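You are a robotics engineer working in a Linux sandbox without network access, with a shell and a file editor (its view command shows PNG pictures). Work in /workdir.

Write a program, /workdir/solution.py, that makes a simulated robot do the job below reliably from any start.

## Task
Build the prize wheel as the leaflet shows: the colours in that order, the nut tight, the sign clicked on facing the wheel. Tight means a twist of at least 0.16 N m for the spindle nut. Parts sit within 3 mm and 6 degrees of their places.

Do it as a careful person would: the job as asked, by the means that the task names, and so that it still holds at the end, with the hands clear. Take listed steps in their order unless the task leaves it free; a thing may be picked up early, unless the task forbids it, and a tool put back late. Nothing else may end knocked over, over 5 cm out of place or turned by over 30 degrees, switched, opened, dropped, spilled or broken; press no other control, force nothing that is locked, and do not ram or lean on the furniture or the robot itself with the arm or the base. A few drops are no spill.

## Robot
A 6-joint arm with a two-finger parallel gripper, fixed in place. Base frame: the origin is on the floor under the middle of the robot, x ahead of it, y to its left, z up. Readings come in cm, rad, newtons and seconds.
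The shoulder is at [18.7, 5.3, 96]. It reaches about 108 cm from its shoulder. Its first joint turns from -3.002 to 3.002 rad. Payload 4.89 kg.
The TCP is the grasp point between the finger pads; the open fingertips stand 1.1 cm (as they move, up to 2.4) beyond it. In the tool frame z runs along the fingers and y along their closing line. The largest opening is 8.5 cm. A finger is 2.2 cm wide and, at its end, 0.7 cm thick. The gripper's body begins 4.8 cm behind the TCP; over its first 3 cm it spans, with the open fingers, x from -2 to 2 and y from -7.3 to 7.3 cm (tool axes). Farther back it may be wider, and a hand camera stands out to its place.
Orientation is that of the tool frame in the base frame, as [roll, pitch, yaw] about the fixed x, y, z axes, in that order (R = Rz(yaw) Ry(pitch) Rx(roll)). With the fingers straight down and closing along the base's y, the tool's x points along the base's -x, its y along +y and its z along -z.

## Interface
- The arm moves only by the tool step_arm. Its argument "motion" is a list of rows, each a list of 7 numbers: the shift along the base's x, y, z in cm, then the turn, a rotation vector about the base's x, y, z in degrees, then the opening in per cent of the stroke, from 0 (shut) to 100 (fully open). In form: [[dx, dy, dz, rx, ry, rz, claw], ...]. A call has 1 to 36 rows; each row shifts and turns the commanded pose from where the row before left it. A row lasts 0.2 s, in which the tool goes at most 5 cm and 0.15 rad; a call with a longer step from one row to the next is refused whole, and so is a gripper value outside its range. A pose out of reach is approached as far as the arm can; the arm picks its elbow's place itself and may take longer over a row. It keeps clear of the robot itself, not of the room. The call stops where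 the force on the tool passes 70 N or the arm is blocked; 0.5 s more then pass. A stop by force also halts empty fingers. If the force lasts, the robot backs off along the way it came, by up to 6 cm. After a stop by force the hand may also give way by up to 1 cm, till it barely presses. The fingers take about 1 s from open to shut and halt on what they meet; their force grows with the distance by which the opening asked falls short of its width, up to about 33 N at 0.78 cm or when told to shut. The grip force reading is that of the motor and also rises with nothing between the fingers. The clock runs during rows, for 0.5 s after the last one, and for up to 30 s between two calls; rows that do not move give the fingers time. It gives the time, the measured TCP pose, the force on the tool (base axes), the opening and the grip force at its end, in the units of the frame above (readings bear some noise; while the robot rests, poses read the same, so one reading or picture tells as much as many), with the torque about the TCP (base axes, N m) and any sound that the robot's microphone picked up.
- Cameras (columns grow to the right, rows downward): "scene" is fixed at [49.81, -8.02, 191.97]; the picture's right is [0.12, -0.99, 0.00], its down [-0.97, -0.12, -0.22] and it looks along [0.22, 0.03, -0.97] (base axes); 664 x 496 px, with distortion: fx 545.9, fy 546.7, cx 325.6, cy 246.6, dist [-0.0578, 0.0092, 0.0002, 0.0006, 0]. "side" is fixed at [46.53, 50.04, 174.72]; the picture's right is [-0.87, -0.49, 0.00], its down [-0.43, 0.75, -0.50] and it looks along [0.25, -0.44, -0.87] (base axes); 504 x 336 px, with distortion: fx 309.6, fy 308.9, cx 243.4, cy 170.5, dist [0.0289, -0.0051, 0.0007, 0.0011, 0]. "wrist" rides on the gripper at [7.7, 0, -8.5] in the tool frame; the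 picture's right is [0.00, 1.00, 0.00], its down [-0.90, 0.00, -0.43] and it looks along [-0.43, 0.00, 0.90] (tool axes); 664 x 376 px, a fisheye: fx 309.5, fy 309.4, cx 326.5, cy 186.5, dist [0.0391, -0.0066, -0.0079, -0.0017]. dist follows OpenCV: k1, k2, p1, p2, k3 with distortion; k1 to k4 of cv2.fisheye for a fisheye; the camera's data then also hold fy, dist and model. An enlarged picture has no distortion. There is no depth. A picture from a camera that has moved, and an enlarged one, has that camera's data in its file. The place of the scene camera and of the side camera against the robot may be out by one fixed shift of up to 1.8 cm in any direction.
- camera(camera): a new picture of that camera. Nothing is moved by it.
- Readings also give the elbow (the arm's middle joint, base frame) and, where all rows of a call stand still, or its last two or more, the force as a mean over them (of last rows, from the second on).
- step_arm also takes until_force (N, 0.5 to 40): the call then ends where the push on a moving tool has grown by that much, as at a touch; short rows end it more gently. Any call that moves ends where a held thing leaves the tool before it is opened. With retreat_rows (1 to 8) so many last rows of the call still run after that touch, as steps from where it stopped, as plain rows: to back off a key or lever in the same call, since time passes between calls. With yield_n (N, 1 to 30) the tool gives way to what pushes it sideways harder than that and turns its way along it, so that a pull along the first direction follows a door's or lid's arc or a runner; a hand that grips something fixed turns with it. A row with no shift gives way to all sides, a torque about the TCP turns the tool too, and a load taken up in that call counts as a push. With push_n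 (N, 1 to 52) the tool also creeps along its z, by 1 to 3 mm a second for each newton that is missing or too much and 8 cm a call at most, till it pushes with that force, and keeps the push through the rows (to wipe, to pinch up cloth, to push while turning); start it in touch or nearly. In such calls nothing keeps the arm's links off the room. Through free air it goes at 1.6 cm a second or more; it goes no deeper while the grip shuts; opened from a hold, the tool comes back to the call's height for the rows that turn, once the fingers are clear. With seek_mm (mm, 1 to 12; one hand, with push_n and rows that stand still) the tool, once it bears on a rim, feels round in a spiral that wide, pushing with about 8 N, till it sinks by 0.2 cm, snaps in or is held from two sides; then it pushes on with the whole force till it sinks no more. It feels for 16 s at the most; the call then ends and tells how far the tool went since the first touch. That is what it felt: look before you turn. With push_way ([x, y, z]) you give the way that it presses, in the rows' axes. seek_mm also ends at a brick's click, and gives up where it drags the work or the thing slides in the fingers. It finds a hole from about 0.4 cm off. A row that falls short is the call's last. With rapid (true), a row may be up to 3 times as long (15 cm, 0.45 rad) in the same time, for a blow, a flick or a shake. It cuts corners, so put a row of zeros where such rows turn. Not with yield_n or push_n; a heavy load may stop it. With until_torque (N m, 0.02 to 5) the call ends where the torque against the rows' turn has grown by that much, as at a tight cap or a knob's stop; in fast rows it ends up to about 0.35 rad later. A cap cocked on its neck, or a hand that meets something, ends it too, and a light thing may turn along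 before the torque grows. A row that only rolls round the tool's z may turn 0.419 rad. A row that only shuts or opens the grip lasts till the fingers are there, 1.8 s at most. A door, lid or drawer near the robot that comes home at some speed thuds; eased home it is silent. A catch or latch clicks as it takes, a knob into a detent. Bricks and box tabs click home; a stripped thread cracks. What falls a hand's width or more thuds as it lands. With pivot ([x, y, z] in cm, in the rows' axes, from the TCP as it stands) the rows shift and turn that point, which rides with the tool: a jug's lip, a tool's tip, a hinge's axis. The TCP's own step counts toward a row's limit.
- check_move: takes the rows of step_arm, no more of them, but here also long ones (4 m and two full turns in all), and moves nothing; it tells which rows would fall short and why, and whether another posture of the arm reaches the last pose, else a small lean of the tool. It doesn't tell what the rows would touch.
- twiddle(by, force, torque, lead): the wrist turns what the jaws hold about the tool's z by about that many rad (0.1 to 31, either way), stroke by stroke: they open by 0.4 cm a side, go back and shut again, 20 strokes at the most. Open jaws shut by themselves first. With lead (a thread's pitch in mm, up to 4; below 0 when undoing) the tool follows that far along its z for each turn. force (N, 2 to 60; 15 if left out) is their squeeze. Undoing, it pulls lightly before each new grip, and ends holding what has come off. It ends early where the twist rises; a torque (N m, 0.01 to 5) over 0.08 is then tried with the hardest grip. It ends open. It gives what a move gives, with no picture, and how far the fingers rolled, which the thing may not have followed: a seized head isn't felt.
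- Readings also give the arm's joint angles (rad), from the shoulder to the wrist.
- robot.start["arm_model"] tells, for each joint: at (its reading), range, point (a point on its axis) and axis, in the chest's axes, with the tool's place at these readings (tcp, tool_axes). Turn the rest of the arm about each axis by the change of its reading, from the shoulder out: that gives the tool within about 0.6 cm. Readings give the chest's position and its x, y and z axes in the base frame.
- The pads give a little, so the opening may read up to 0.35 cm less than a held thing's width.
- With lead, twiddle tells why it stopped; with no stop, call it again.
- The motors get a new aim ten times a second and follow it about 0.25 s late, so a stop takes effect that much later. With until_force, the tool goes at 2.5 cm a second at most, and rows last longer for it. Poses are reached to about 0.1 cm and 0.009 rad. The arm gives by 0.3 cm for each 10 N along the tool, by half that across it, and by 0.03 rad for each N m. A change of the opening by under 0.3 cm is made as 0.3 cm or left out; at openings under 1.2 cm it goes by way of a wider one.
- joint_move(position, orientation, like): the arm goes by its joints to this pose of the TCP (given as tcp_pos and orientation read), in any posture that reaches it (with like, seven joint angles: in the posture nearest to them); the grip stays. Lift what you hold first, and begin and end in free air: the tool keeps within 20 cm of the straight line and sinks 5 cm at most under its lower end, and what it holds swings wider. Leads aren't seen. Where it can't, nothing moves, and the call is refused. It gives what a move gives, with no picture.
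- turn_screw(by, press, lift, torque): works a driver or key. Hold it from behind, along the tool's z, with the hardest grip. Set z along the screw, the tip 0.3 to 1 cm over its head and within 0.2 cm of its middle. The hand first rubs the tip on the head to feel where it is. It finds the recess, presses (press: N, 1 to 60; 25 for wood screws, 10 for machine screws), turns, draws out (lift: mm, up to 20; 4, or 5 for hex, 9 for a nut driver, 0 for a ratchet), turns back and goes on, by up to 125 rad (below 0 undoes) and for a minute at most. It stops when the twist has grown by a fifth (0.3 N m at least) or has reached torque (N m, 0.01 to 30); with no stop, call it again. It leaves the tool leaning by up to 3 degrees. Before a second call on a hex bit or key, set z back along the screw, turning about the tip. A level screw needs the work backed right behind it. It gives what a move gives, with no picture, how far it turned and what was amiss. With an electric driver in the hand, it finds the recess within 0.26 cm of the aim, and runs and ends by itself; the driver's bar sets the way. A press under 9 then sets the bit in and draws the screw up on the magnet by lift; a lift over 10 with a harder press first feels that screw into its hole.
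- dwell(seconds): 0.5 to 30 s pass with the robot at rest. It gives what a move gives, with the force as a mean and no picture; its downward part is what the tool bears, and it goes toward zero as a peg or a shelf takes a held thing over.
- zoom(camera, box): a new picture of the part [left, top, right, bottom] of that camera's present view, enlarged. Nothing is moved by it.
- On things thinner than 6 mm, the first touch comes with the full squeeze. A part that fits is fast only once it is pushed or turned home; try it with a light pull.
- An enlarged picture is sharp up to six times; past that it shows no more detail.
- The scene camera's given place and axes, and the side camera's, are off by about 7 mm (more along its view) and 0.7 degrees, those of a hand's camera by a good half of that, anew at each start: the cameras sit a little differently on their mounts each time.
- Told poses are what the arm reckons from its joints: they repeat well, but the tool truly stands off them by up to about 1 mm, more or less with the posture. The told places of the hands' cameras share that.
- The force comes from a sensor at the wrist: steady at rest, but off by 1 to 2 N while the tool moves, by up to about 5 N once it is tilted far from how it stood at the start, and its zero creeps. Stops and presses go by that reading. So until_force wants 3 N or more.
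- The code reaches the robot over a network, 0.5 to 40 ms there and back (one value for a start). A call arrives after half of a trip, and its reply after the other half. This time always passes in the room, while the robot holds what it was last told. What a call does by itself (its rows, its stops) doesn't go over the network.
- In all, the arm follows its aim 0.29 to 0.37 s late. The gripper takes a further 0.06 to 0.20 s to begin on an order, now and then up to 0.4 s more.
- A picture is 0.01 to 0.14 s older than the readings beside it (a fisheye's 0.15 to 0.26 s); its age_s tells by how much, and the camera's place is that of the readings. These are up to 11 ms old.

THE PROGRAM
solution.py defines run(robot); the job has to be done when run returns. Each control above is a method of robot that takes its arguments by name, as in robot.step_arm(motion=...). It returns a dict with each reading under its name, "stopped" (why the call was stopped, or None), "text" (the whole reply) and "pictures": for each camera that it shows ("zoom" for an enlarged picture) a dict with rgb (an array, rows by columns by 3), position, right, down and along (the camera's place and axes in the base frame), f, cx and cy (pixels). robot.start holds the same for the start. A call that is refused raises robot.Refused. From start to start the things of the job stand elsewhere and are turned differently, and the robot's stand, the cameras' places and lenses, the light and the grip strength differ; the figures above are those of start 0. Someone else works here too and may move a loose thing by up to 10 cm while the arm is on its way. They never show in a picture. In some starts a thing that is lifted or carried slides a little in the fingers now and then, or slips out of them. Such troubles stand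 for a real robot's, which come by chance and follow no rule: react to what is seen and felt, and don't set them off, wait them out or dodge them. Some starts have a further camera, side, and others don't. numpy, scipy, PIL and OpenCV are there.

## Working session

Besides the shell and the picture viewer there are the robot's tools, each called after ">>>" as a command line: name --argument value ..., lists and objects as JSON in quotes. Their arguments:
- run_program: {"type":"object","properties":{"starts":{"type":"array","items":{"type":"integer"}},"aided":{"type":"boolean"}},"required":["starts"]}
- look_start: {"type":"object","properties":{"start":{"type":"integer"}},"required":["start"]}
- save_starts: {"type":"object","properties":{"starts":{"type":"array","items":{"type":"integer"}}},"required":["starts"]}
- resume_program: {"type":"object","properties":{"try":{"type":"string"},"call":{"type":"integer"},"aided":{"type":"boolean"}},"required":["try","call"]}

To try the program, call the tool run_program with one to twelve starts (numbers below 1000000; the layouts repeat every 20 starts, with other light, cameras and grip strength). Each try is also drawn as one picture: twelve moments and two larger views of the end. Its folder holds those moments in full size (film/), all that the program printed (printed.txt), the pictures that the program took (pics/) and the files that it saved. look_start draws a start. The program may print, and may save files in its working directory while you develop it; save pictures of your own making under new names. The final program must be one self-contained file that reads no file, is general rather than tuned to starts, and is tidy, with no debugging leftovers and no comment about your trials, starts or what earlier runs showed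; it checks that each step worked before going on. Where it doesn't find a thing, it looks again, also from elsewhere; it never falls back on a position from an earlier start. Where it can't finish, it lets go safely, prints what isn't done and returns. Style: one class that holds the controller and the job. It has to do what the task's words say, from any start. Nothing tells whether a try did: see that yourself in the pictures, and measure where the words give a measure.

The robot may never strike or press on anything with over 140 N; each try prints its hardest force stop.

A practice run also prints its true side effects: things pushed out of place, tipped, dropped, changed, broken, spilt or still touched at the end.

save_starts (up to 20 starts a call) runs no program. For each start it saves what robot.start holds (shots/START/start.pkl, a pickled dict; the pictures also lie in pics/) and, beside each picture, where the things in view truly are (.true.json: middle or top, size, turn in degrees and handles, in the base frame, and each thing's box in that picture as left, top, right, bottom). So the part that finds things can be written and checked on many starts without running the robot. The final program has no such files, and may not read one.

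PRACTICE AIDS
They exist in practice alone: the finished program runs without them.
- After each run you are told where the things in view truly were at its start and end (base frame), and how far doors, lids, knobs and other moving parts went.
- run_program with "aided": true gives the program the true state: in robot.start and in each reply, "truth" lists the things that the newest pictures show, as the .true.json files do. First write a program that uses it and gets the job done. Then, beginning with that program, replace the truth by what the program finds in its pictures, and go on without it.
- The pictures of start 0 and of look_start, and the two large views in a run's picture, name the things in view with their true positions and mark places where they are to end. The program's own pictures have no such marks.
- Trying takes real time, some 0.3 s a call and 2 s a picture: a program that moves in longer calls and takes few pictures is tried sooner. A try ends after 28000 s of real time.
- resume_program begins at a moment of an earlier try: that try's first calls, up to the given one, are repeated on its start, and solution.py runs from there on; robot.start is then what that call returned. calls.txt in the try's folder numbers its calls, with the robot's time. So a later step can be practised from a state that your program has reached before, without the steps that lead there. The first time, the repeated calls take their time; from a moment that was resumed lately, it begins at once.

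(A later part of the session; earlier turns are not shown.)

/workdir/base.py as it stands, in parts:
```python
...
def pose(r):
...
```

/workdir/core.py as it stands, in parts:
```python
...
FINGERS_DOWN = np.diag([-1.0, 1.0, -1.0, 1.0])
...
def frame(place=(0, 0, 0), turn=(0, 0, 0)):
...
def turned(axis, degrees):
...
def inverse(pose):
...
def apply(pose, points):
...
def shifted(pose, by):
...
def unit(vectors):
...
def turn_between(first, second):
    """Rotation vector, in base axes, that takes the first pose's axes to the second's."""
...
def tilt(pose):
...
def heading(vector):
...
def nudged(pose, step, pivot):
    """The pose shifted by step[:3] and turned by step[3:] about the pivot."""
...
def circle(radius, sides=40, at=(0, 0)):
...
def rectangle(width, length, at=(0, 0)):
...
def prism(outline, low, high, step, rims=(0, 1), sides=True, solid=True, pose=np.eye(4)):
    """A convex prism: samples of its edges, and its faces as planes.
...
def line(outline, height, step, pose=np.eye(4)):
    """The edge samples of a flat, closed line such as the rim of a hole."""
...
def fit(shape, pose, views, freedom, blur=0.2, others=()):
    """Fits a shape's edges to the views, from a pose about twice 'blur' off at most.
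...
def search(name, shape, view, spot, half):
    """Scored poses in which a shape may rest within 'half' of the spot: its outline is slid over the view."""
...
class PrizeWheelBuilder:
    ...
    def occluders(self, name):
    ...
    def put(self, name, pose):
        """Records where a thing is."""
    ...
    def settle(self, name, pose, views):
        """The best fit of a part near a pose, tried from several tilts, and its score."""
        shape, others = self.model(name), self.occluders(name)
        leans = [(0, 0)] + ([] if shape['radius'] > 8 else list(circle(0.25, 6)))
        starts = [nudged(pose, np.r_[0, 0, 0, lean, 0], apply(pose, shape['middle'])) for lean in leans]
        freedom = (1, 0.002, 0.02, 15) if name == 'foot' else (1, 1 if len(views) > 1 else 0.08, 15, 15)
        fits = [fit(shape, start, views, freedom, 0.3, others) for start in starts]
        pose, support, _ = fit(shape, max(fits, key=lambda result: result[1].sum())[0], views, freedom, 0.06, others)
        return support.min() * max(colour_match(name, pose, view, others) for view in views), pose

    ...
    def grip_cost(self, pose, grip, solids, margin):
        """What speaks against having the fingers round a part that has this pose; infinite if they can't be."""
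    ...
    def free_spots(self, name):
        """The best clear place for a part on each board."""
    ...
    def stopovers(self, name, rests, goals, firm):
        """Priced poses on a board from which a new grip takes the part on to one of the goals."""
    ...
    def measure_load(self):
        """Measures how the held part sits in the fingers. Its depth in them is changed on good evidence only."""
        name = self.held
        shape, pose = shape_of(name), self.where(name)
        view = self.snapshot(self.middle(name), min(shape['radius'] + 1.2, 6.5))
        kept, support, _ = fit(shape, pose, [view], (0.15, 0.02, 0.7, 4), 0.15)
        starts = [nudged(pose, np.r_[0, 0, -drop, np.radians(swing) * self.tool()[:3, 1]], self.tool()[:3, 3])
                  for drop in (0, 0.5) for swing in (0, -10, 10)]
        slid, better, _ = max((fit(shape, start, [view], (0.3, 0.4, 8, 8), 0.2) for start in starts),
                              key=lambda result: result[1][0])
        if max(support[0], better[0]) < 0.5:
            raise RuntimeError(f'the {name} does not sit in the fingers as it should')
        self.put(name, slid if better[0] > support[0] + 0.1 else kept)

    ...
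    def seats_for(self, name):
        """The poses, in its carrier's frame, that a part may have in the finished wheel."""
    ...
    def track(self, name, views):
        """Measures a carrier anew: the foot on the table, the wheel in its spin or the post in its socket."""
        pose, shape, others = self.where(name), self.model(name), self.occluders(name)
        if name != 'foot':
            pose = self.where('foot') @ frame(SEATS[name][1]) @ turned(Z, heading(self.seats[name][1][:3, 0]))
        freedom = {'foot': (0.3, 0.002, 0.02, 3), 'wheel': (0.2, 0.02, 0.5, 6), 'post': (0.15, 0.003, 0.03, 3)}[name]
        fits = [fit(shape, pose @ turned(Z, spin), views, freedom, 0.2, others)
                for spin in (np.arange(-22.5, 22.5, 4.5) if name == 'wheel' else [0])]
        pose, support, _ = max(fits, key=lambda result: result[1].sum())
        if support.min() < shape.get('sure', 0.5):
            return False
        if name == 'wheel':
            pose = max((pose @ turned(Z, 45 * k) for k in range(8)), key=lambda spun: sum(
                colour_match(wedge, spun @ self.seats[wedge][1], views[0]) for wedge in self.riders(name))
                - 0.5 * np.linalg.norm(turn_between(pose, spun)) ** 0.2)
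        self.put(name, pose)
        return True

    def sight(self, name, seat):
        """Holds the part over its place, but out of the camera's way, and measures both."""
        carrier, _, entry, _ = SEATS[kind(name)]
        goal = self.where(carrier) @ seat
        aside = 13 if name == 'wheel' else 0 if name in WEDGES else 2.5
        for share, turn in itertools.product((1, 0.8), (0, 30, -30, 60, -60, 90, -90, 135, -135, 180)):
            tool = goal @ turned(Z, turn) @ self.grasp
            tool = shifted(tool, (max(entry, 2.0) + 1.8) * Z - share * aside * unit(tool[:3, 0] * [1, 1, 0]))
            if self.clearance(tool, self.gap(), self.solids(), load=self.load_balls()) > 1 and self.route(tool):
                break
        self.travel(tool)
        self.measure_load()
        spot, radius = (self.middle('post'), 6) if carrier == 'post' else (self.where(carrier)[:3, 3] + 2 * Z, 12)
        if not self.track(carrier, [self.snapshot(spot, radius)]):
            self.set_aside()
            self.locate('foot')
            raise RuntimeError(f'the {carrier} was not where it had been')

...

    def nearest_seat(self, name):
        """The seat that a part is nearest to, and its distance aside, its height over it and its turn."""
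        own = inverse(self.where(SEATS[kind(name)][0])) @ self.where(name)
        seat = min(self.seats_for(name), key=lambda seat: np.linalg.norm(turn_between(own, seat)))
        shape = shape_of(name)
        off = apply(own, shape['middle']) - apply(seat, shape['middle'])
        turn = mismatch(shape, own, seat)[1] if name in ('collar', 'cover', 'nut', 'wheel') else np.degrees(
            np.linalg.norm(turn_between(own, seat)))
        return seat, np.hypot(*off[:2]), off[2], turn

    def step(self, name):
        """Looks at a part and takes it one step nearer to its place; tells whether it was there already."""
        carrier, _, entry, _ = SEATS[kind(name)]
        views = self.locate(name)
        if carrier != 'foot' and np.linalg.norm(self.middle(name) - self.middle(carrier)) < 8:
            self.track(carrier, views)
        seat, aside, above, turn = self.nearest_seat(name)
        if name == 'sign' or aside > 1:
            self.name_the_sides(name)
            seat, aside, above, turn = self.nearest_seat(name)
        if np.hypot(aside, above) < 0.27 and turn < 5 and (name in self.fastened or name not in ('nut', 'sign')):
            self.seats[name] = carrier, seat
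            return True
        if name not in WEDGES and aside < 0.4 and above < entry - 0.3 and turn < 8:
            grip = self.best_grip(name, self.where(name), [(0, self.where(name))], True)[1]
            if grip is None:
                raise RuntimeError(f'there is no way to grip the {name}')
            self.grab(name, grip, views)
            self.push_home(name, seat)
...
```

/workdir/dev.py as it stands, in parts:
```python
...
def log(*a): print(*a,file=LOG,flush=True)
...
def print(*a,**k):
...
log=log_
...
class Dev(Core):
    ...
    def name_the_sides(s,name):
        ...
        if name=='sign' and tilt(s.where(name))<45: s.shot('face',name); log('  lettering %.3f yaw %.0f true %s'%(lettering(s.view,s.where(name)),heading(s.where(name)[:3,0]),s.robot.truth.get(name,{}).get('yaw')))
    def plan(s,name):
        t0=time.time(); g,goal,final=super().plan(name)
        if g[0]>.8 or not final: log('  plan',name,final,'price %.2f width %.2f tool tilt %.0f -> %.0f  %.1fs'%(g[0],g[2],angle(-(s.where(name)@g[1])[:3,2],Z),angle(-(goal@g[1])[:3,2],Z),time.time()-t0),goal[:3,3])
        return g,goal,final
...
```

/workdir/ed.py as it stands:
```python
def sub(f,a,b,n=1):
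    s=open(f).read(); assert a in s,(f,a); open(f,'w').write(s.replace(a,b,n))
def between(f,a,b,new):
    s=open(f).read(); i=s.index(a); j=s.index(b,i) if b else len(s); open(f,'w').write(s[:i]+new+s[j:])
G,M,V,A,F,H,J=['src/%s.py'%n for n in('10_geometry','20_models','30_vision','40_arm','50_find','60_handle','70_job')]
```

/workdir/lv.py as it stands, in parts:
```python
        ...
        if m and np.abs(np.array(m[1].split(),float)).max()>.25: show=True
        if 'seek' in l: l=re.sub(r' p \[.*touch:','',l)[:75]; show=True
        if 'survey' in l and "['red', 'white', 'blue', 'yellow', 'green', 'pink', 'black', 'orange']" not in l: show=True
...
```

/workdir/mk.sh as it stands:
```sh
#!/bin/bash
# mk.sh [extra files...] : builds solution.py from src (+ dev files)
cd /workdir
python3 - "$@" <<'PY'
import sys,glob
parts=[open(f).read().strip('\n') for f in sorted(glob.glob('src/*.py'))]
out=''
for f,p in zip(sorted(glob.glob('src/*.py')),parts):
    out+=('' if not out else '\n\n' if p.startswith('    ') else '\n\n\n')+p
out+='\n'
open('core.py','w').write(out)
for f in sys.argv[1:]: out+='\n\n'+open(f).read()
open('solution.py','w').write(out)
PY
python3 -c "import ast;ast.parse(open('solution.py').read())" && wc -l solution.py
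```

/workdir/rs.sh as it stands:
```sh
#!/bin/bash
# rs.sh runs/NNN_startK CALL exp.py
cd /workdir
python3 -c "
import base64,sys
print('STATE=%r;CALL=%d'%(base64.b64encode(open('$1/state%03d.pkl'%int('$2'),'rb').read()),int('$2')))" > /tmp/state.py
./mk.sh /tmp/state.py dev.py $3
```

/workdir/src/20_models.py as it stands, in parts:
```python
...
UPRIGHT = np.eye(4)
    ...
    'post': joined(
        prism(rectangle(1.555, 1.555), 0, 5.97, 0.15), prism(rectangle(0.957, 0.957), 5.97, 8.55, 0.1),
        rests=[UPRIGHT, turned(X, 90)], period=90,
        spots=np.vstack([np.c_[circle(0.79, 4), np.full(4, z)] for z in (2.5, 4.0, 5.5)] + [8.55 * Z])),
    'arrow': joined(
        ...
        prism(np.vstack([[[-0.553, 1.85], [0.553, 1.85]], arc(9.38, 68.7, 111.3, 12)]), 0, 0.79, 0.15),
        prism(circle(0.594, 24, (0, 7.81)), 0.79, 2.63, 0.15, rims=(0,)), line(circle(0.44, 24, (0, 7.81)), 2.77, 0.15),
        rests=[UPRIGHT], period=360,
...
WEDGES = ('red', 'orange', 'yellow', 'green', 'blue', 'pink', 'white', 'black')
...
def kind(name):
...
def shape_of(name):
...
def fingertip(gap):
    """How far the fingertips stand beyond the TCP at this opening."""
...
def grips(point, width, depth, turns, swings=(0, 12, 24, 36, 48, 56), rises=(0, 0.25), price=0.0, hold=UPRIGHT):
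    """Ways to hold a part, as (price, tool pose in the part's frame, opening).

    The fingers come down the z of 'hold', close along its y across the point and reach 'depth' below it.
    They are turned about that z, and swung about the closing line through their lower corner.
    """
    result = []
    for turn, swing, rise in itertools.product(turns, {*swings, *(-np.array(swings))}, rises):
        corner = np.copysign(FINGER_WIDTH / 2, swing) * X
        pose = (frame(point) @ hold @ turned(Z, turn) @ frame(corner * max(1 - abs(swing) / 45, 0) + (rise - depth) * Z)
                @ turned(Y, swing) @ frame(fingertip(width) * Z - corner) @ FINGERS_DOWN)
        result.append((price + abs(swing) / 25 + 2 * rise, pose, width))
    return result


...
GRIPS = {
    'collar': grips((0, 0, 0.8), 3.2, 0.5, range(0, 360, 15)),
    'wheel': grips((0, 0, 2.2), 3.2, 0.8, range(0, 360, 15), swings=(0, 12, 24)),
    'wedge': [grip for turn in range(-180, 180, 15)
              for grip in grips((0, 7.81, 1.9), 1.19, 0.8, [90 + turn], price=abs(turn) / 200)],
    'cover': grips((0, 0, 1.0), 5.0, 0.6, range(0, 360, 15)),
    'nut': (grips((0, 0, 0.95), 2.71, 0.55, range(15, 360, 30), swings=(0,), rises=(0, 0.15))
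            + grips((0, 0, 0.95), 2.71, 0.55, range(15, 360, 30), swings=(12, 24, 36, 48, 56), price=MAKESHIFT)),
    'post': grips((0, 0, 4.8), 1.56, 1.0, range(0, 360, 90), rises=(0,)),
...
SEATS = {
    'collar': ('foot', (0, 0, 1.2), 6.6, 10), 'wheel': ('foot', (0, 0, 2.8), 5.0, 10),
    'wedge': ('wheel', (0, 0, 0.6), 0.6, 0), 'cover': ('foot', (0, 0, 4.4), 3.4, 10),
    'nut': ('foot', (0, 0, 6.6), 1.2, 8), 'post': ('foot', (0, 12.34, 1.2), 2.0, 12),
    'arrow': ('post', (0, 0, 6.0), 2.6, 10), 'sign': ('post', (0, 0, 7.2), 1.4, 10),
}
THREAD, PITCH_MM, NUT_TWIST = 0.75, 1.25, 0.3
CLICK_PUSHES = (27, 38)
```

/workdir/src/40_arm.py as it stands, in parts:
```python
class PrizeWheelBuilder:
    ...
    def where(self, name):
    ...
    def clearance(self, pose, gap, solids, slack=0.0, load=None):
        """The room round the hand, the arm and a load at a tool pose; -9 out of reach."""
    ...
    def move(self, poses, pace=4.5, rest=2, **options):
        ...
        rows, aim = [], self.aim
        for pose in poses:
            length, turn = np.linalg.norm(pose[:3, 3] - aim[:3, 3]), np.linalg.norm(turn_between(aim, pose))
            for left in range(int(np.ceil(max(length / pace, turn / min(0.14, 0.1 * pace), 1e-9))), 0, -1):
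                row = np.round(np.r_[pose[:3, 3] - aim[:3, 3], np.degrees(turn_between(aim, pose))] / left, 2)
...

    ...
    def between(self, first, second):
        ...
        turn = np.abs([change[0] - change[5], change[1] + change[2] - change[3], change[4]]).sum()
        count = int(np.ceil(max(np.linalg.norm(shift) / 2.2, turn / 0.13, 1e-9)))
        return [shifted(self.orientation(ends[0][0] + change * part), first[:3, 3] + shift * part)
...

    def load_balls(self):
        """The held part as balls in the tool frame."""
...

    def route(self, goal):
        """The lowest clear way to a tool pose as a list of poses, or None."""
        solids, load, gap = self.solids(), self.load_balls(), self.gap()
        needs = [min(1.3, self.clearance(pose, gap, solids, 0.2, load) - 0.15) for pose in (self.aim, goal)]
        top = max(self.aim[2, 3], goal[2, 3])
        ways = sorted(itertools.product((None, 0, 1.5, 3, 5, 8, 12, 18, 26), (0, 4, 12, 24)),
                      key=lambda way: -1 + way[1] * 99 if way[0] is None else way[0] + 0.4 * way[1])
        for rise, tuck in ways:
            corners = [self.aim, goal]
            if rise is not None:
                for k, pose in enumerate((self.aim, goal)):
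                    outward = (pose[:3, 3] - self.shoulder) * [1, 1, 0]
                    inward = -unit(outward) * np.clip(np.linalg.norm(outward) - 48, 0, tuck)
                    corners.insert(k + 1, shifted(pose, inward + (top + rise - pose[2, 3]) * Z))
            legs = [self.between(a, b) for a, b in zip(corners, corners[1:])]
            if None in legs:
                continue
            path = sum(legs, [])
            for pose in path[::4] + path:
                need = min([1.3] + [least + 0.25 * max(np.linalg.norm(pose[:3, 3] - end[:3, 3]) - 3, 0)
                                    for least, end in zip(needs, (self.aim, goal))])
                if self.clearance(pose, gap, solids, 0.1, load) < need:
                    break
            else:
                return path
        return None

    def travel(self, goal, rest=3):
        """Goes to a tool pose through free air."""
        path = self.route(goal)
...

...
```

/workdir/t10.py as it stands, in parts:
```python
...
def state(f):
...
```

View /workdir/v/a.png

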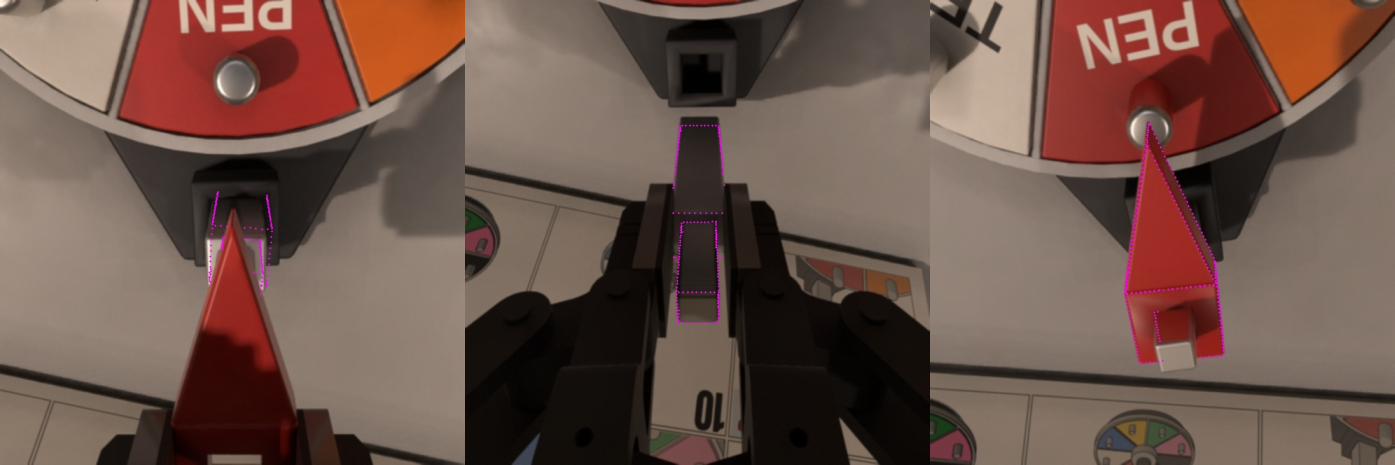

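```bash
cd /workdir && python3 - <<'E'
from ed import *
between(A,"    def route(","    def travel(",'''    def route(self, goal):
        """A clear way to a tool pose as a list of poses, or None. With a load it keeps as low as it can."""
        solids, load, gap, ends = self.solids(), self.load_balls(), self.gap(), [self.aim, goal]
        needs = [min(1.3, self.clearance(end, gap, solids, 0.2, load) - 0.15) for end in ends]

        def clear(pose):
            need = min(least + 0.25 * max(np.linalg.norm(pose[:3, 3] - end[:3, 3]) - 3, 0)
                       for least, end in zip(needs, ends))
            return self.clearance(pose, gap, solids, 0.1, load) >= min(need, 1.3)

        outward = [(end[:3, 3] - self.shoulder) * [1, 1, 0] for end in ends]
        for tuck in (0, 4, 12, 24):
            nearer = [shifted(end, -unit(out) * np.clip(np.linalg.norm(out) - 48, 0, tuck))
                      for end, out in zip(ends, outward)]
            legs = [self.between(a, b) for a, b in zip([self.aim, *nearer], [*nearer, goal])]
            if None in legs:
                continue
            path = sum(legs, [self.aim])
            heights = np.array([pose[2, 3] for pose in path])
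            slopes = 1.6 * np.maximum(np.abs(np.subtract.outer(*[range(len(path))] * 2)) - 1, 0)
            low = np.maximum((heights[[0, -1]] - slopes[:, [0, -1]]).max(1), heights.min()) if self.held else heights
            path = [shifted(pose, min(dip, 0) * Z) for pose, dip in zip(path, low - heights)]
            rises = [next((rise for rise in np.arange(0, 27, 0.75) if clear(shifted(pose, rise * Z))), 99) for pose in path]
            path = [shifted(pose, rise * Z) for pose, rise in zip(path, (rises - slopes).max(1))]
            if max(rises) < 99 and all(map(clear, path)):
                return path + [goal]
        return None

''')
sub(A,"""            for left in range(int(np.ceil(max(length / pace, turn / min(0.14, 0.1 * pace), 1e-9))), 0, -1):""",
"""            for left in range(int(np.ceil(max(length / pace, turn / min(0.14, 0.1 * pace)) - 0.002)), 0, -1):""")
sub(A,"count = int(np.ceil(max(np.linalg.norm(shift) / 2.2, turn / 0.13, 1e-9)))","count = int(np.ceil(max(np.linalg.norm(shift) / 2.2, turn / 0.13) - 1e-6))")
sub(M,"line(circle(0.44, 24, (0, 7.81)), 2.77, 0.15)","line(circle(0.44, 24, (0, 7.81)), 2.77, 0.06)")
sub(M,"""prism(rectangle(0.957, 0.957), 5.97, 8.55, 0.1),
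""","""prism(rectangle(0.957, 0.957), 5.97, 8.55, 0.1),
        line(rectangle(1.555, 1.555), 0, 0.07),
""")
sub(H,"aside = 13 if name == 'wheel' else 0 if name in WEDGES else 2.5","aside = {'wheel': 13, 'wedge': 0, 'arrow': 6}.get(kind(name), 2.5)")
sub(H,"'post': (0.15, 0.003, 0.03, 3)","'post': (0.05, 0.003, 0.03, 0.5)")
sub(H,"for drop in (0, 0.5) for swing in (0, -10, 10)]","for drop in (0, 0.6, 1.2) for swing in (0, -4, 4, -12, 12)]")
sub(J,"""        seat, aside, above, turn = self.nearest_seat(name)
        if name == 'sign' or aside > 1:
            self.name_the_sides(name)
            seat, aside, above, turn = self.nearest_seat(name)
""","""        if name == 'sign' or self.nearest_seat(name)[1] > 1:
            self.name_the_sides(name)
        self.try_seat(name, views)
        seat, aside, above, turn = self.nearest_seat(name)
""")
sub(J,"""    def step(self, name):""","""    def try_seat(self, name, views):
        \"\"\"Near its seat a part's edges can be mixed up with its neighbours', so the seat itself is tried too.\"\"\"
        seat, aside, _, turn = self.nearest_seat(name)
        if aside < 1 and turn < 15:
            shape, others = shape_of(name), self.occluders(name)
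            starts = self.where(SEATS[kind(name)][0]) @ seat, self.where(name)
            seated, found = (fit(shape, start, views, (0.05, 0.02, 0.7, 1.5), 0.06, others) for start in starts)
            if seated[1].mean() > found[1].mean() - 0.06:
                self.put(name, seated[0])

    def step(self, name):""")
sub('dev.py',"""    def plan(s,name):""","""    def try_seat(s,name,views):
        seat,aside,above,turn=s.nearest_seat(name)
        if aside<1:
            sup=[fit(shape_of(name),p,views,(0.05, 0.02, 0.7, 1.5),0.06,s.occluders(name))[1].mean() for p in (s.where(SEATS[kind(name)][0])@seat,s.where(name))]
        super().try_seat(name,views)
        if aside<1: log('  seat',name,np.array(sup),'before',np.array([aside,above,turn]),'after',np.array(s.nearest_seat(name)[1:]))
    def plan(s,name):""")
sub('lv.py',"        if 'seek' in l:","""        m=re.search(r'seat \\w+ \\[([^\\]]*)\\] before \\[([^\\]]*)\\]',l)
        if m:
            a,b=(np.array(x.split(),float) for x in (m[1],m[2]))
            if a[0]<.62 or a[0]<a[1]-.04 or np.hypot(*b[:2])>.25 or b[2]>4.5: show=True
        if 'seek' in l:""")
E
./mk.sh && cat > t11.py <<'E'
from t10 import *
import glob
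fs=sorted(glob.glob('runs/020_start2/state*.pkl'))
b=state(fs[14]); name=[n for n in b.order if n not in b.seats][1]; print(name)
g,goal,fin=b.plan(name); b.aim=shifted(b.where(name)@g[1],2.5*Z); b.held=name; b.grasp=g[1]; b.tool=lambda:b.aim; b.reading['finger_gap']=1.2
t0=time.time(); p=b.route(shifted(goal@g[1],3.8*Z)); print(time.time()-t0); print(np.array([q[:3,3] for q in p]).T)
b.held=None
t0=time.time(); p=b.route(turned(Z,78)@shifted(FINGERS_DOWN,[46,0,111])); print(time.time()-t0); print(np.array([q[:3,3] for q in p]).T[2])
E
python3 t11.py
```

```text
1430 solution.py
black
0.11231613159179688
[[52.67 53.28 53.9  54.51 55.13 55.74 56.35 56.97 57.58 58.19 58.81 59.42 60.04 60.65 61.26 61.88 62.49 63.11 63.72 64.33 64.95 65.56 65.56]
 [-7.64 -6.94 -6.24 -5.53 -4.83 -4.13 -3.42 -2.72 -2.02 -1.31 -0.61  0.1   0.8   1.5   2.21  2.91  3.61  4.32  5.02  5.72  6.43  7.13  7.13]
 [80.75 81.4  83.   84.5  84.5  84.5  86.   86.   86.   86.   86.   86.   86.   86.   86.   86.   86.   86.19 87.04 87.04 86.8  86.49 85.74]]
0.026597261428833008
[ 80.75  81.64  82.53  83.42  84.31  85.2   86.09  86.98  87.87  88.76  89.65  90.54  91.43  92.32  93.21  94.1   94.99  95.88  96.77  97.66  98.55  99.43 100.32 101.21 102.1  102.99 103.88 104.77
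 105.66 106.55 107.44 108.33 109.22 110.11 111.   111.  ]
```

```bash
cd /workdir && ./mk.sh dev.py
```

```text
1546 solution.py
```

>>> run_program --starts '[1,5,9,13]' --aided true

```text
start 1: the program ran to its end; ended at 928 s after 388 calls; force stops 0; side effects: none; picture: runs/021_start1/film.png
truly, at the start (base frame, cm): prize wheel foot middle [66.4, 0.4, 78.9], turned -91.0 degrees; bearing collar middle [61.7, 51.1, 75.8], turned 115.0 degrees; spinning wheel middle [63.4, 27.3, 77.4], turned -86.0 degrees; red prize wedge middle [60.2, -31.2, 77.3], turned -90.0 degrees; white prize wedge middle [68.0, -13.9, 76.4], turned 95.0 degrees; blue prize wedge middle [47.8, -24.6, 77.3], turned 36.0 degrees; yellow prize wedge middle [84.1, -38.0, 76.4], turned 142.0 degrees; green prize wedge middle [50.9, -48.1, 76.4], turned 155.0 degrees; pink prize wedge middle [70.2, -31.2, 77.3], turned -90.0 degrees; black prize wedge middle [47.0, -9.3, 76.4], turned -99.0 degrees; orange prize wedge middle [45.0, 6.3, 76.4], turned 10.0 degrees; hub cover middle [45.2, 39.5, 76.6], turned 166.0 degrees; pointer post middle [52.7, 18.2, 80.2], turned -86.0 degrees; pointer arrow middle [61.4, -39.4, 76.5], turned 89.0 degrees; spindle nut middle [65.0, 44.7, 75.7], turned 106.0 degrees; prize wheel sign middle [75.9, 41.5, 76.2], turned 2.0 degrees
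truly, at the end (base frame, cm): prize wheel foot middle [66.4, 0.4, 78.9], turned -91.0 degrees; bearing collar middle [63.4, 0.4, 77.0], turned 73.0 degrees; spinning wheel middle [63.5, 0.4, 79.3], turned -93.0 degrees; red prize wedge middle [69.1, 0.1, 79.8], turned -93.0 degrees; white prize wedge middle [67.2, -3.8, 79.8], turned -138.0 degrees; blue prize wedge middle [63.2, -5.2, 79.8], turned 177.0 degrees; yellow prize wedge middle [59.3, -3.4, 79.8], turned 132.0 degrees; green prize wedge middle [57.8, 0.6, 79.8], turned 87.0 degrees; pink prize wedge middle [59.7, 4.6, 79.8], turned 42.0 degrees; black prize wedge middle [63.7, 6.1, 79.8], turned -3.0 degrees; orange prize wedge middle [67.7, 4.2, 79.8], turned -48.0 degrees; hub cover middle [63.5, 0.4, 80.4], turned 108.0 degrees; pointer post middle [75.9, 0.1, 80.5], turned -91.0 degrees; pointer arrow middle [73.9, 0.1, 82.8], turned -91.0 degrees; spindle nut middle [63.5, 0.4, 82.4], turned 59.0 degrees; prize wheel sign middle [75.9, 0.1, 86.4], turned -91.0 degrees
The prize wheel is built.

start 5: the program ran to its end; ended at 916 s after 385 calls; force stops 0; side effects: none; picture: runs/021_start5/film.png
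truly, at the start (base frame, cm): prize wheel foot middle [71.0, -4.8, 78.9], turned -177.0 degrees; bearing collar middle [56.3, 51.1, 75.8], turned -156.0 degrees; spinning wheel middle [68.3, 29.7, 77.4], turned -90.0 degrees; red prize wedge middle [65.1, -35.2, 77.3], turned -96.0 degrees; white prize wedge middle [75.2, -23.3, 77.3], turned -90.0 degrees; blue prize wedge middle [55.2, -31.2, 77.3], turned -90.0 degrees; yellow prize wedge middle [98.6, -26.6, 76.4], turned 79.0 degrees; green prize wedge middle [64.2, -50.6, 76.4], turned 34.0 degrees; pink prize wedge middle [88.2, -25.8, 76.4], turned -5.0 degrees; black prize wedge middle [55.1, -6.2, 76.4], turned 159.0 degrees; orange prize wedge middle [55.2, -23.3, 77.3], turned -90.0 degrees; hub cover middle [51.3, 31.1, 76.9], turned -178.0 degrees; pointer post middle [57.0, 21.4, 80.2], turned -90.0 degrees; pointer arrow middle [55.5, -39.1, 76.5], turned -90.0 degrees; spindle nut middle [49.3, 23.5, 75.9], turned 165.0 degrees; prize wheel sign middle [79.7, 13.8, 76.0], turned 164.0 degrees
truly, at the end (base frame, cm): prize wheel foot middle [71.0, -4.8, 78.9], turned -177.0 degrees; bearing collar middle [70.9, -1.9, 77.0], turned 158.0 degrees; spinning wheel middle [70.8, -1.9, 79.3], turned -176.0 degrees; red prize wedge middle [71.2, -7.5, 79.8], turned -176.0 degrees; white prize wedge middle [67.1, -6.1, 79.8], turned 139.0 degrees; blue prize wedge middle [65.2, -2.2, 79.8], turned 94.0 degrees; yellow prize wedge middle [66.6, 1.9, 79.8], turned 49.0 degrees; green prize wedge middle [70.5, 3.7, 79.8], turned 4.0 degrees; pink prize wedge middle [74.6, 2.3, 79.8], turned -41.0 degrees; black prize wedge middle [76.5, -1.5, 79.8], turned -86.0 degrees; orange prize wedge middle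 [75.1, -5.7, 79.8], turned -131.0 degrees; hub cover middle [70.9, -1.9, 80.4], turned 149.0 degrees; pointer post middle [71.5, -14.3, 80.5], turned -87.0 degrees; pointer arrow middle [71.4, -12.3, 82.8], turned -177.0 degrees; spindle nut middle [70.9, -1.9, 82.4], turned 151.0 degrees; prize wheel sign middle [71.5, -14.3, 86.4], turned -177.0 degrees
The prize wheel is built.

start 9: the program ran to its end; ended at 976 s after 401 calls; force stops 0; side effects: none; picture: runs/021_start9/film.png
truly, at the start (base frame, cm): prize wheel foot middle [69.6, 3.4, 78.9], turned 99.0 degrees; bearing collar middle [49.3, 10.3, 75.8], turned 0.0 degrees; spinning wheel middle [68.5, 34.0, 77.4], turned -89.0 degrees; red prize wedge middle [64.3, -26.2, 77.3], turned -87.0 degrees; white prize wedge middle [73.8, -17.7, 77.3], turned -87.0 degrees; blue prize wedge middle [54.3, -26.7, 77.3], turned -87.0 degrees; yellow prize wedge middle [74.7, -33.5, 77.3], turned -87.0 degrees; green prize wedge middle [64.9, -36.8, 77.3], turned 80.0 degrees; pink prize wedge middle [98.6, -26.3, 76.4], turned 174.0 degrees; black prize wedge middle [49.7, 0.5, 76.4], turned -111.0 degrees; orange prize wedge middle [53.7, -42.6, 76.4], turned -133.0 degrees; hub cover middle [48.8, 36.9, 76.5], turned 125.0 degrees; pointer post middle [57.3, 25.5, 80.2], turned -89.0 degrees; pointer arrow middle [48.8, -34.0, 76.3], turned 78.0 degrees; spindle nut middle [48.9, 29.7, 75.7], turned -97.0 degrees; prize wheel sign middle [83.7, 45.5, 76.2], turned 52.0 degrees
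truly, at the end (base frame, cm): prize wheel foot middle [69.6, 3.4, 78.9], turned 99.0 degrees; bearing collar middle [72.4, 3.8, 77.0], turned -6.0 degrees; spinning wheel middle [72.5, 3.8, 79.3], turned 98.0 degrees; red prize wedge middle [66.9, 3.1, 79.8], turned 98.0 degrees; white prize wedge middle [68.0, 7.2, 79.8], turned 53.0 degrees; blue prize wedge middle [71.7, 9.5, 79.8], turned 8.0 degrees; yellow prize wedge middle [75.9, 8.4, 79.8], turned -37.0 degrees; green prize wedge middle [78.1, 4.6, 79.8], turned -82.0 degrees; pink prize wedge middle [77.0, 0.4, 79.8], turned -127.0 degrees; black prize wedge middle [73.2, -1.8, 79.8], turned -172.0 degrees; orange prize wedge middle [69.0, -0.7, 79.8], turned 143.0 degrees; hub cover middle [72.5, 3.8, 80.4], turned 87.0 degrees; pointer post middle [60.2, 1.9, 80.5], turned -81.0 degrees; pointer arrow middle [62.1, 2.2, 82.8], turned 99.0 degrees; spindle nut middle [72.4, 3.8, 82.4], turned 91.0 degrees; prize wheel sign middle [60.2, 1.9, 86.4], turned 99.0 degrees
The prize wheel is built.

start 13: the program ran to its end; ended at 669 s after 339 calls; force stops 0; side effects: none; picture: runs/021_start13/film.png
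truly, at the start (base frame, cm): prize wheel foot middle [72.7, 7.2, 78.9], turned -107.0 degrees; bearing collar middle [56.6, 51.4, 75.8], turned 158.0 degrees; spinning wheel middle [73.3, 34.7, 77.4], turned -90.0 degrees; red prize wedge middle [70.2, -26.2, 77.3], turned -90.0 degrees; white prize wedge middle [80.2, -18.3, 77.3], turned -90.0 degrees; blue prize wedge middle [71.5, -35.0, 77.3], turned -79.0 degrees; yellow prize wedge middle [81.7, -9.7, 76.4], turned -88.0 degrees; green prize wedge middle [63.8, -47.3, 76.4], turned -27.0 degrees; pink prize wedge middle [83.5, -29.1, 77.3], turned 103.0 degrees; black prize wedge middle [70.2, -18.3, 77.3], turned -90.0 degrees; orange prize wedge middle [57.0, -11.5, 76.8], turned 125.0 degrees; hub cover middle [55.1, 15.2, 76.0], turned 4.0 degrees; pointer post middle [62.0, 26.4, 80.2], turned -90.0 degrees; pointer arrow middle [55.4, -31.3, 76.5], turned -57.0 degrees; spindle nut middle [53.9, 34.3, 76.3], turned -96.0 degrees; prize wheel sign middle [90.0, 43.2, 76.0], turned -3.0 degrees
truly, at the end (base frame, cm): prize wheel foot middle [72.7, 7.2, 78.9], turned -107.0 degrees; bearing collar middle [70.0, 8.1, 77.0], turned 90.0 degrees; spinning wheel middle [70.0, 8.0, 79.3], turned -107.0 degrees; red prize wedge middle [75.4, 6.3, 79.8], turned -107.0 degrees; white prize wedge middle [72.6, 3.0, 79.8], turned -152.0 degrees; blue prize wedge middle [68.3, 2.6, 79.8], turned 163.0 degrees; yellow prize wedge middle [65.0, 5.4, 79.8], turned 118.0 degrees; green prize wedge middle [64.6, 9.7, 79.8], turned 73.0 degrees; pink prize wedge middle [67.3, 13.1, 79.8], turned 28.0 degrees; black prize wedge middle [71.7, 13.4, 79.8], turned -17.0 degrees; orange prize wedge middle [75.0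, 10.7, 79.8], turned -62.0 degrees; hub cover middle [70.0, 8.0, 80.4], turned 7.0 degrees; pointer post middle [62.0, 26.4, 80.2], turned -90.0 degrees; pointer arrow middle [55.4, -31.3, 76.5], turned -57.0 degrees; spindle nut middle [53.9, 34.3, 76.3], turned -96.0 degrees; prize wheel sign middle [90.0, 43.2, 76.0], turned -3.0 degrees
Setback: the blue has slipped out of the fingers.
Setback: there is no way to grip the nut.
Setback: there is no way to grip the nut.
Setback: there is no way to grip the nut.
Setback: there is no way to grip the nut.
Setback: there is no way to grip the nut.
Setback: there is no way to grip the nut.
Setback: there is no way to grip the nut.
Setback: there is no way to grip the nut.
Setback: there is no way to grip the nut.
Setback: there is no way to grip the nut.
Not done: not fitted: nut, post, arrow, sign.
```

```bash
cd /workdir; ./lv.py runs/021_start* | head -150
```

```text
===== runs/021_start1
 #102 located red 0.72 [68.9 0.3 80.2] err [-0.17 -0.04 0.35] tilt 2.9/0 aside 0.12 above 0.46 turn 3.1
 seat red [0.78 0.73] before [0.1 0.46 3.03] after [0.06 0. 0.46]
 #180 pushed green False short 0.32
 #344 located arrow 0.83 [73.9 0.1 82.7] err [-0.04 -0.07 -0.06] tilt 4.3/1 aside 0.07 above -0.03 turn 4.3
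*** The prize wheel is built.
steps {'sign': [344, 360, 380]}
===== runs/021_start13
 #87 located red 0.84 [ 70.2 -26.2 77. ] err [ 0.04 -0.05 -0.28] tilt 0.5/0 
 #136 step p [ 71.45 -21.4 83.35] f [ 0.1 0.1 -0.6] gap 0.0 | stopped in row 7: the held thing left the tool; the commanded pose is now the measured one
*** Setback: the blue has slipped out of the fingers.
 #139 recognise blue False [ 69.62 -20.21 77.15] 2.5 err [-1.18 5.79 -0.15] tilt 0.1/0
 seat green [0.79 0.84] before [ 0.03 -0.02 0.62] after [ 0.03 -0.01 0.53]
 #291 located nut 0.68 [53.5 34.3 76.2] err [-0.37 -0. -0.07] tilt 87.6/90 
*** Setback: there is no way to grip the nut.
*** Setback: there is no way to grip the nut.
*** Setback: there is no way to grip the nut.
*** Setback: there is no way to grip the nut.
*** Setback: there is no way to grip the nut.
*** Setback: there is no way to grip the nut.
*** Setback: there is no way to grip the nut.
*** Setback: there is no way to grip the nut.
*** Setback: there is no way to grip the nut.
*** Setback: there is no way to grip the nut.
*** Not done: not fitted: nut, post, arrow, sign.
steps {'blue': [125, 137, 156], 'nut': [287, 292, 297, 302, 307, 312, 317, 322, 327, 332]}
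===== runs/021_start5
 #379 aim-tool [ 0.05 -0.12 0.09] [-0.01 -0.21 0.07] 6
*** The prize wheel is built.
steps {'sign': [342, 358, 378]}
===== runs/021_start9
 #290 step push_n=8 seek_mm=3 [-0.1, 0.0, -0.23] stopped in row 3: it san
 seat nut [0.95 0.98] before [0.03 0.04 7.38] after [0.03 0.03 4.47]
 seat arrow [0.82 0.83] before [ 0.03 -0.03 5. ] after [0.02 0. 3.27]
*** The prize wheel is built.
steps {'sign': [342, 358, 374, 394]}
```

```bash
cd /workdir && grep "located nut" runs/021_start13/log.txt; python3 mont.py v/a.png 3 0.6 runs/021_start13/d291_loc_nut.jpg runs/021_start13/d296_loc_nut.jpg runs/021_start13/d301_loc_nut.jpg; cat > t12.py <<'E'
from t10 import *
b=state('runs/021_start13/state292.pkl'); p=b.where('nut'); print(p); sol=b.solids(['nut'])
for g in GRIPS['nut']:
    t=p@g[1]
    if t[2,2]<-.6 and abs(t[2,1])<.3: print('%.1f'%g[0],t[:3,3],t[:3,2],t[:3,1],'%.2f %.2f'%(b.clearance(t,g[2],sol),b.clearance(t,g[2]+1.4,sol)),b.grip_cost(p,g,sol,1.4))
E
python3 t12.py
```

```text
  #291 located nut 0.68 [53.5 34.3 76.2] err [-0.37 -0.   -0.07] tilt 87.6/90 
  #296 located nut 0.92 [53.9 34.2 76.3] err [-0.04 -0.06 -0.03] tilt 89.9/90 
  #301 located nut 0.91 [53.9 34.3 76.2] err [-0.03 -0.03 -0.1 ] tilt 89.4/90 
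  #306 located nut 0.87 [53.9 34.2 76.2] err [-0.02 -0.06 -0.07] tilt 89.3/90 
  #311 located nut 0.90 [53.9 34.2 76.2] err [-0.02 -0.05 -0.08] tilt 89.8/90 
  #316 located nut 0.90 [53.9 34.3 76.2] err [ 0.   -0.04 -0.1 ] tilt 89.2/90 
  #321 located nut 0.89 [53.9 34.3 76.2] err [-0.02 -0.05 -0.08] tilt 89.4/90 
  #326 located nut 0.89 [53.9 34.2 76.2] err [-0.03 -0.05 -0.09] tilt 89.2/90 
  #331 located nut 0.90 [53.9 34.2 76.2] err [-0.04 -0.05 -0.06] tilt 89.3/90 
  #336 located nut 0.91 [53.9 34.2 76.3] err [-0.02 -0.06 -0.03] tilt 90.5/90 
[[ 0.1  -0.06  0.99 52.79]
 [ 0.98 -0.15 -0.11 34.38]
 [ 0.16  0.99  0.04 76.2 ]
 [ 0.    0.    0.    1.  ]]
3.4 [55.69 34.13 77.03] [-0.79  0.03 -0.62] [-0.11 -0.99  0.1 ] -2.25 -2.25 inf
3.9 [55.94 34.1  77.04] [-0.79  0.03 -0.62] [-0.11 -0.99  0.1 ] -2.24 -2.24 inf
3.9 [55.53 34.18 77.32] [-0.64 -0.01 -0.77] [-0.11 -0.99  0.1 ] -0.32 -0.28 inf
4.4 [55.77 34.15 77.33] [-0.64 -0.01 -0.77] [-0.11 -0.99  0.1 ] -0.31 -0.48 inf
4.2 [55.35 34.23 77.63] [-0.53 -0.03 -0.85] [-0.11 -0.99  0.1 ] -0.11 -0.25 inf
4.7 [55.6  34.2  77.64] [-0.53 -0.03 -0.85] [-0.11 -0.99  0.1 ] -0.29 -0.24 inf
4.2 [55.35 34.23 77.63] [-0.53 -0.03 -0.85] [ 0.11  0.99 -0.1 ] -0.11 -0.25 inf
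4.7 [55.6  34.2  77.64] [-0.53 -0.03 -0.85] [ 0.11  0.99 -0.1 ] -0.29 -0.24 inf
3.9 [55.53 34.18 77.32] [-0.64 -0.01 -0.77] [ 0.11  0.99 -0.1 ] -0.32 -0.28 inf
4.4 [55.77 34.15 77.33] [-0.64 -0.01 -0.77] [ 0.11  0.99 -0.1 ] -0.31 -0.48 inf
3.4 [55.69 34.13 77.03] [-0.79  0.03 -0.62] [ 0.11  0.99 -0.1 ] -0.85 -0.85 inf
3.9 [55.94 34.1  77.04] [-0.79  0.03 -0.62] [ 0.11  0.99 -0.1 ] -0.90 -0.90 inf
```

View /workdir/v/a.png

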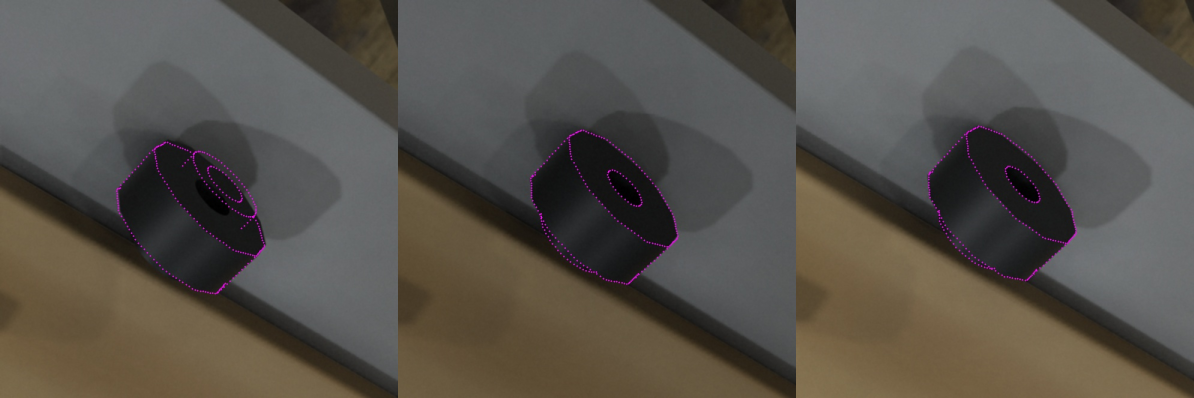

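```bash
cd /workdir && sed -i 's/state292/state297/' t12.py && cat >> t12.py <<'E'
seats=[(0,b.where('foot')@s) for s in b.seats_for('nut')]
st=b.stopovers('nut',[UPRIGHT],seats,True); print(len(st),b.free_spots('nut'))
for g in GRIPS['nut']:
    t=p@g[1]
    if b.grip_cost(p,g,sol,1.4)<9:
        print(g[0],[round(b.clearance(q@g[1],g[2],sol),2) for _,q in st[:24]])
E
python3 t12.py
```

```text
[[-0.07  0.08 -0.99 54.61]
 [-0.64  0.76  0.11 34.16]
 [ 0.76  0.65  0.   76.27]
 [ 0.    0.    0.    1.  ]]
3.9 [51.85 34.54 77.28] [ 0.66 -0.13 -0.74] [ 0.11  0.99 -0.08] -0.30 -0.24 inf
4.4 [51.6  34.57 77.28] [ 0.66 -0.13 -0.74] [ 0.11  0.99 -0.08] -0.30 -0.24 inf
4.2 [52.02 34.55 77.6 ] [ 0.55 -0.13 -0.83] [ 0.11  0.99 -0.08] -0.05 0.01 inf
4.7 [51.77 34.58 77.6 ] [ 0.55 -0.13 -0.83] [ 0.11  0.99 -0.08] -0.05 0.01 inf
4.2 [52.02 34.55 77.6 ] [ 0.55 -0.13 -0.83] [-0.11 -0.99  0.08] -0.05 0.01 inf
4.7 [51.77 34.58 77.6 ] [ 0.55 -0.13 -0.83] [-0.11 -0.99  0.08] -0.05 0.01 inf
3.9 [51.85 34.54 77.28] [ 0.66 -0.13 -0.74] [-0.11 -0.99  0.08] -0.30 -0.24 inf
4.4 [51.6  34.57 77.28] [ 0.66 -0.13 -0.74] [-0.11 -0.99  0.08] -0.30 -0.24 inf
24 [array([58.75, 40.57, 75.82]), array([ 58.59, -16.94,  75.76])]
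```

```bash
cd /workdir && python3 - <<'E'
from ed import *
sub(M,"""        pose = (frame(point) @ hold @ turned(Z, turn) @ frame(corner * max(1 - abs(swing) / 45, 0) + (rise - depth) * Z)
                @ turned(Y, swing) @ frame(fingertip(width) * Z - corner) @ FINGERS_DOWN)
""","""        place = corner * np.cos(np.radians(swing)) ** 2 + (rise - depth) * Z
        pose = (frame(point) @ hold @ turned(Z, turn) @ frame(place) @ turned(Y, swing)
                @ frame(fingertip(width) * Z - corner) @ FINGERS_DOWN)
""")
sub(M,"2.71, 0.55, range(15, 360, 30), swings=(12","2.71, 0.7, range(15, 360, 30), swings=(12")
sub(F,"""        leans = [(0, 0)] + ([] if shape['radius'] > 8 else list(circle(0.25, 6)))
        starts = [nudged(pose, np.r_[0, 0, 0, lean, 0], apply(pose, shape['middle'])) for lean in leans]
""","""        steps = [np.zeros(6)] + [np.r_[0, 0, 0, lean, 0] for lean in circle(0.25, 6) if shape['radius'] < 8]
        steps += [np.r_[along * pose[:3, 2], np.pi * Z] for along in (0, 0.4) if tilt(pose) > 45]
        starts = [nudged(pose, step, apply(pose, shape['middle'])) for step in steps]
""")
between(J,"    def nearest_seat(","    def try_seat(",'''    def nearest_seat(self, name):
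        """The seat that a part is nearest to, and its distance aside, its height over it and its turn."""
        own, middle = inverse(self.where(SEATS[kind(name)][0])) @ self.where(name), shape_of(name)['middle']
        seat = min(self.seats_for(name), key=lambda seat: np.linalg.norm(turn_between(own, seat)))
        if not seat[:2, 3].any() and SEATS[kind(name)][0] == 'foot':
            seat = frame(seat[:3, 3]) @ turned(Z, heading(own[:3, 0]))
        off = apply(own, middle) - apply(seat, middle)
        return seat, np.hypot(*off[:2]), off[2], np.degrees(np.linalg.norm(turn_between(own, seat)))

''')
sub(J,"if not seat[:2, 3].any() and SEATS[kind(name)][0] == 'foot':","if name in ON_SPINDLE:")
sub(M,"THREAD, PITCH_MM","ON_SPINDLE = ('collar', 'wheel', 'cover', 'nut')\nTHREAD, PITCH_MM")
E
./mk.sh; python3 t12.py | tail -12;  ./rs.sh runs/021_start13 287 e0.py
```

```text
1432 solution.py
4.4 [51.76 34.59 77.77] [ 0.66 -0.13 -0.74] [-0.11 -0.99  0.08] 0.19 0.25 1.3886794586979878
24 [array([58.75, 40.57, 75.82]), array([ 58.59, -16.94,  75.76])]
3.92 [-9.0, np.float64(0.24), np.float64(0.25), np.float64(0.25), np.float64(0.24), np.float64(0.25), np.float64(0.24), np.float64(0.24), np.float64(-1.0), np.float64(0.24), np.float64(0.25), np.float64(0.24), np.float64(0.24), np.float64(0.25), np.float64(0.25), np.float64(0.24), np.float64(0.24), np.float64(0.25), np.float64(0.24), np.float64(0.24), np.float64(0.24), np.float64(0.24), np.float64(0.24), np.float64(0.25)]
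4.42 [-9.0, np.float64(0.49), np.float64(0.5), np.float64(0.5), np.float64(0.49), np.float64(0.5), np.float64(0.49), np.float64(0.49), np.float64(-0.78), np.float64(0.49), np.float64(0.5), np.float64(0.49), np.float64(0.49), np.float64(0.5), np.float64(0.5), np.float64(0.49), np.float64(0.49), np.float64(0.5), np.float64(0.49), np.float64(0.49), np.float64(0.49), np.float64(0.49), np.float64(0.49), np.float64(0.5)]
4.24 [-9.0, np.float64(0.24), np.float64(0.25), -9.0, np.float64(0.24), np.float64(0.25), np.float64(0.24), np.float64(0.24), np.float64(-3.12), np.float64(0.24), np.float64(0.25), np.float64(0.24), np.float64(0.25), np.float64(0.24), -9.0, np.float64(0.24), np.float64(0.24), np.float64(0.25), np.float64(0.24), np.float64(0.24), np.float64(0.24), np.float64(0.24), np.float64(0.24), np.float64(0.25)]
4.74 [-9.0, np.float64(0.49), np.float64(0.5), -9.0, np.float64(0.49), np.float64(0.5), np.float64(0.49), np.float64(0.49), np.float64(-2.89), np.float64(0.49), np.float64(0.5), np.float64(0.49), np.float64(0.5), np.float64(0.49), -9.0, np.float64(0.49), np.float64(0.49), np.float64(0.5), np.float64(0.49), np.float64(0.49), np.float64(0.49), np.float64(0.49), np.float64(0.49), np.float64(0.5)]
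4.24 [np.float64(-0.82), np.float64(-1.74), np.float64(-0.82), -9.0, np.float64(-0.82), np.float64(-1.65), np.float64(-0.82), np.float64(-0.82), np.float64(-3.22), -9.0, np.float64(-0.82), np.float64(-1.71), -9.0, np.float64(-0.87), np.float64(-0.87), np.float64(-0.87), np.float64(-0.87), -9.0, np.float64(-0.87), np.float64(-1.76), np.float64(-0.87), np.float64(-1.76), np.float64(-2.04), np.float64(-0.87)]
4.74 [np.float64(-0.57), np.float64(-1.49), np.float64(-0.57), -9.0, np.float64(-0.57), np.float64(-1.4), np.float64(-0.57), np.float64(-0.57), np.float64(-2.97), -9.0, np.float64(-0.57), np.float64(-1.46), -9.0, np.float64(-0.62), np.float64(-0.62), np.float64(-0.62), np.float64(-0.62), -9.0, np.float64(-0.62), np.float64(-1.51), np.float64(-0.62), np.float64(-1.51), np.float64(-1.79), np.float64(-0.62)]
3.92 [np.float64(0.25), np.float64(0.21), np.float64(0.25), -9.0, np.float64(0.24), np.float64(0.25), np.float64(0.24), np.float64(0.24), np.float64(-2.76), -9.0, np.float64(0.25), np.float64(0.24), -9.0, np.float64(0.25), np.float64(0.25), np.float64(0.24), np.float64(0.24), -9.0, np.float64(0.24), np.float64(0.19), np.float64(0.24), np.float64(0.15), np.float64(-0.2), np.float64(0.25)]
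4.42 [np.float64(0.5), np.float64(0.46), np.float64(0.5), -9.0, np.float64(0.49), np.float64(0.5), np.float64(0.49), np.float64(0.49), np.float64(-2.77), -9.0, np.float64(0.5), np.float64(0.49), -9.0, np.float64(0.5), np.float64(0.5), np.float64(0.49), np.float64(0.49), -9.0, np.float64(0.49), np.float64(0.44), np.float64(0.34), np.float64(0.32), np.float64(0.05), np.float64(0.5)]
3.44 [np.float64(0.25), np.float64(0.24), np.float64(0.24), -9.0, np.float64(0.24), np.float64(0.25), np.float64(0.24), np.float64(0.24), np.float64(-2.34), -9.0, np.float64(0.25), np.float64(0.24), -9.0, np.float64(0.25), np.float64(0.25), np.float64(0.24), np.float64(0.25), -9.0, np.float64(0.24), np.float64(0.24), np.float64(0.24), np.float64(0.24), np.float64(0.24), np.float64(0.25)]
3.94 [np.float64(0.5), np.float64(0.49), np.float64(0.49), -9.0, np.float64(0.49), np.float64(0.5), np.float64(0.49), np.float64(0.49), np.float64(-2.34), -9.0, np.float64(0.5), np.float64(0.49), -9.0, np.float64(0.5), np.float64(0.5), np.float64(0.49), np.float64(0.5), -9.0, np.float64(0.49), np.float64(0.49), np.float64(0.49), np.float64(0.49), np.float64(0.49), np.float64(0.5)]
1554 solution.py
```

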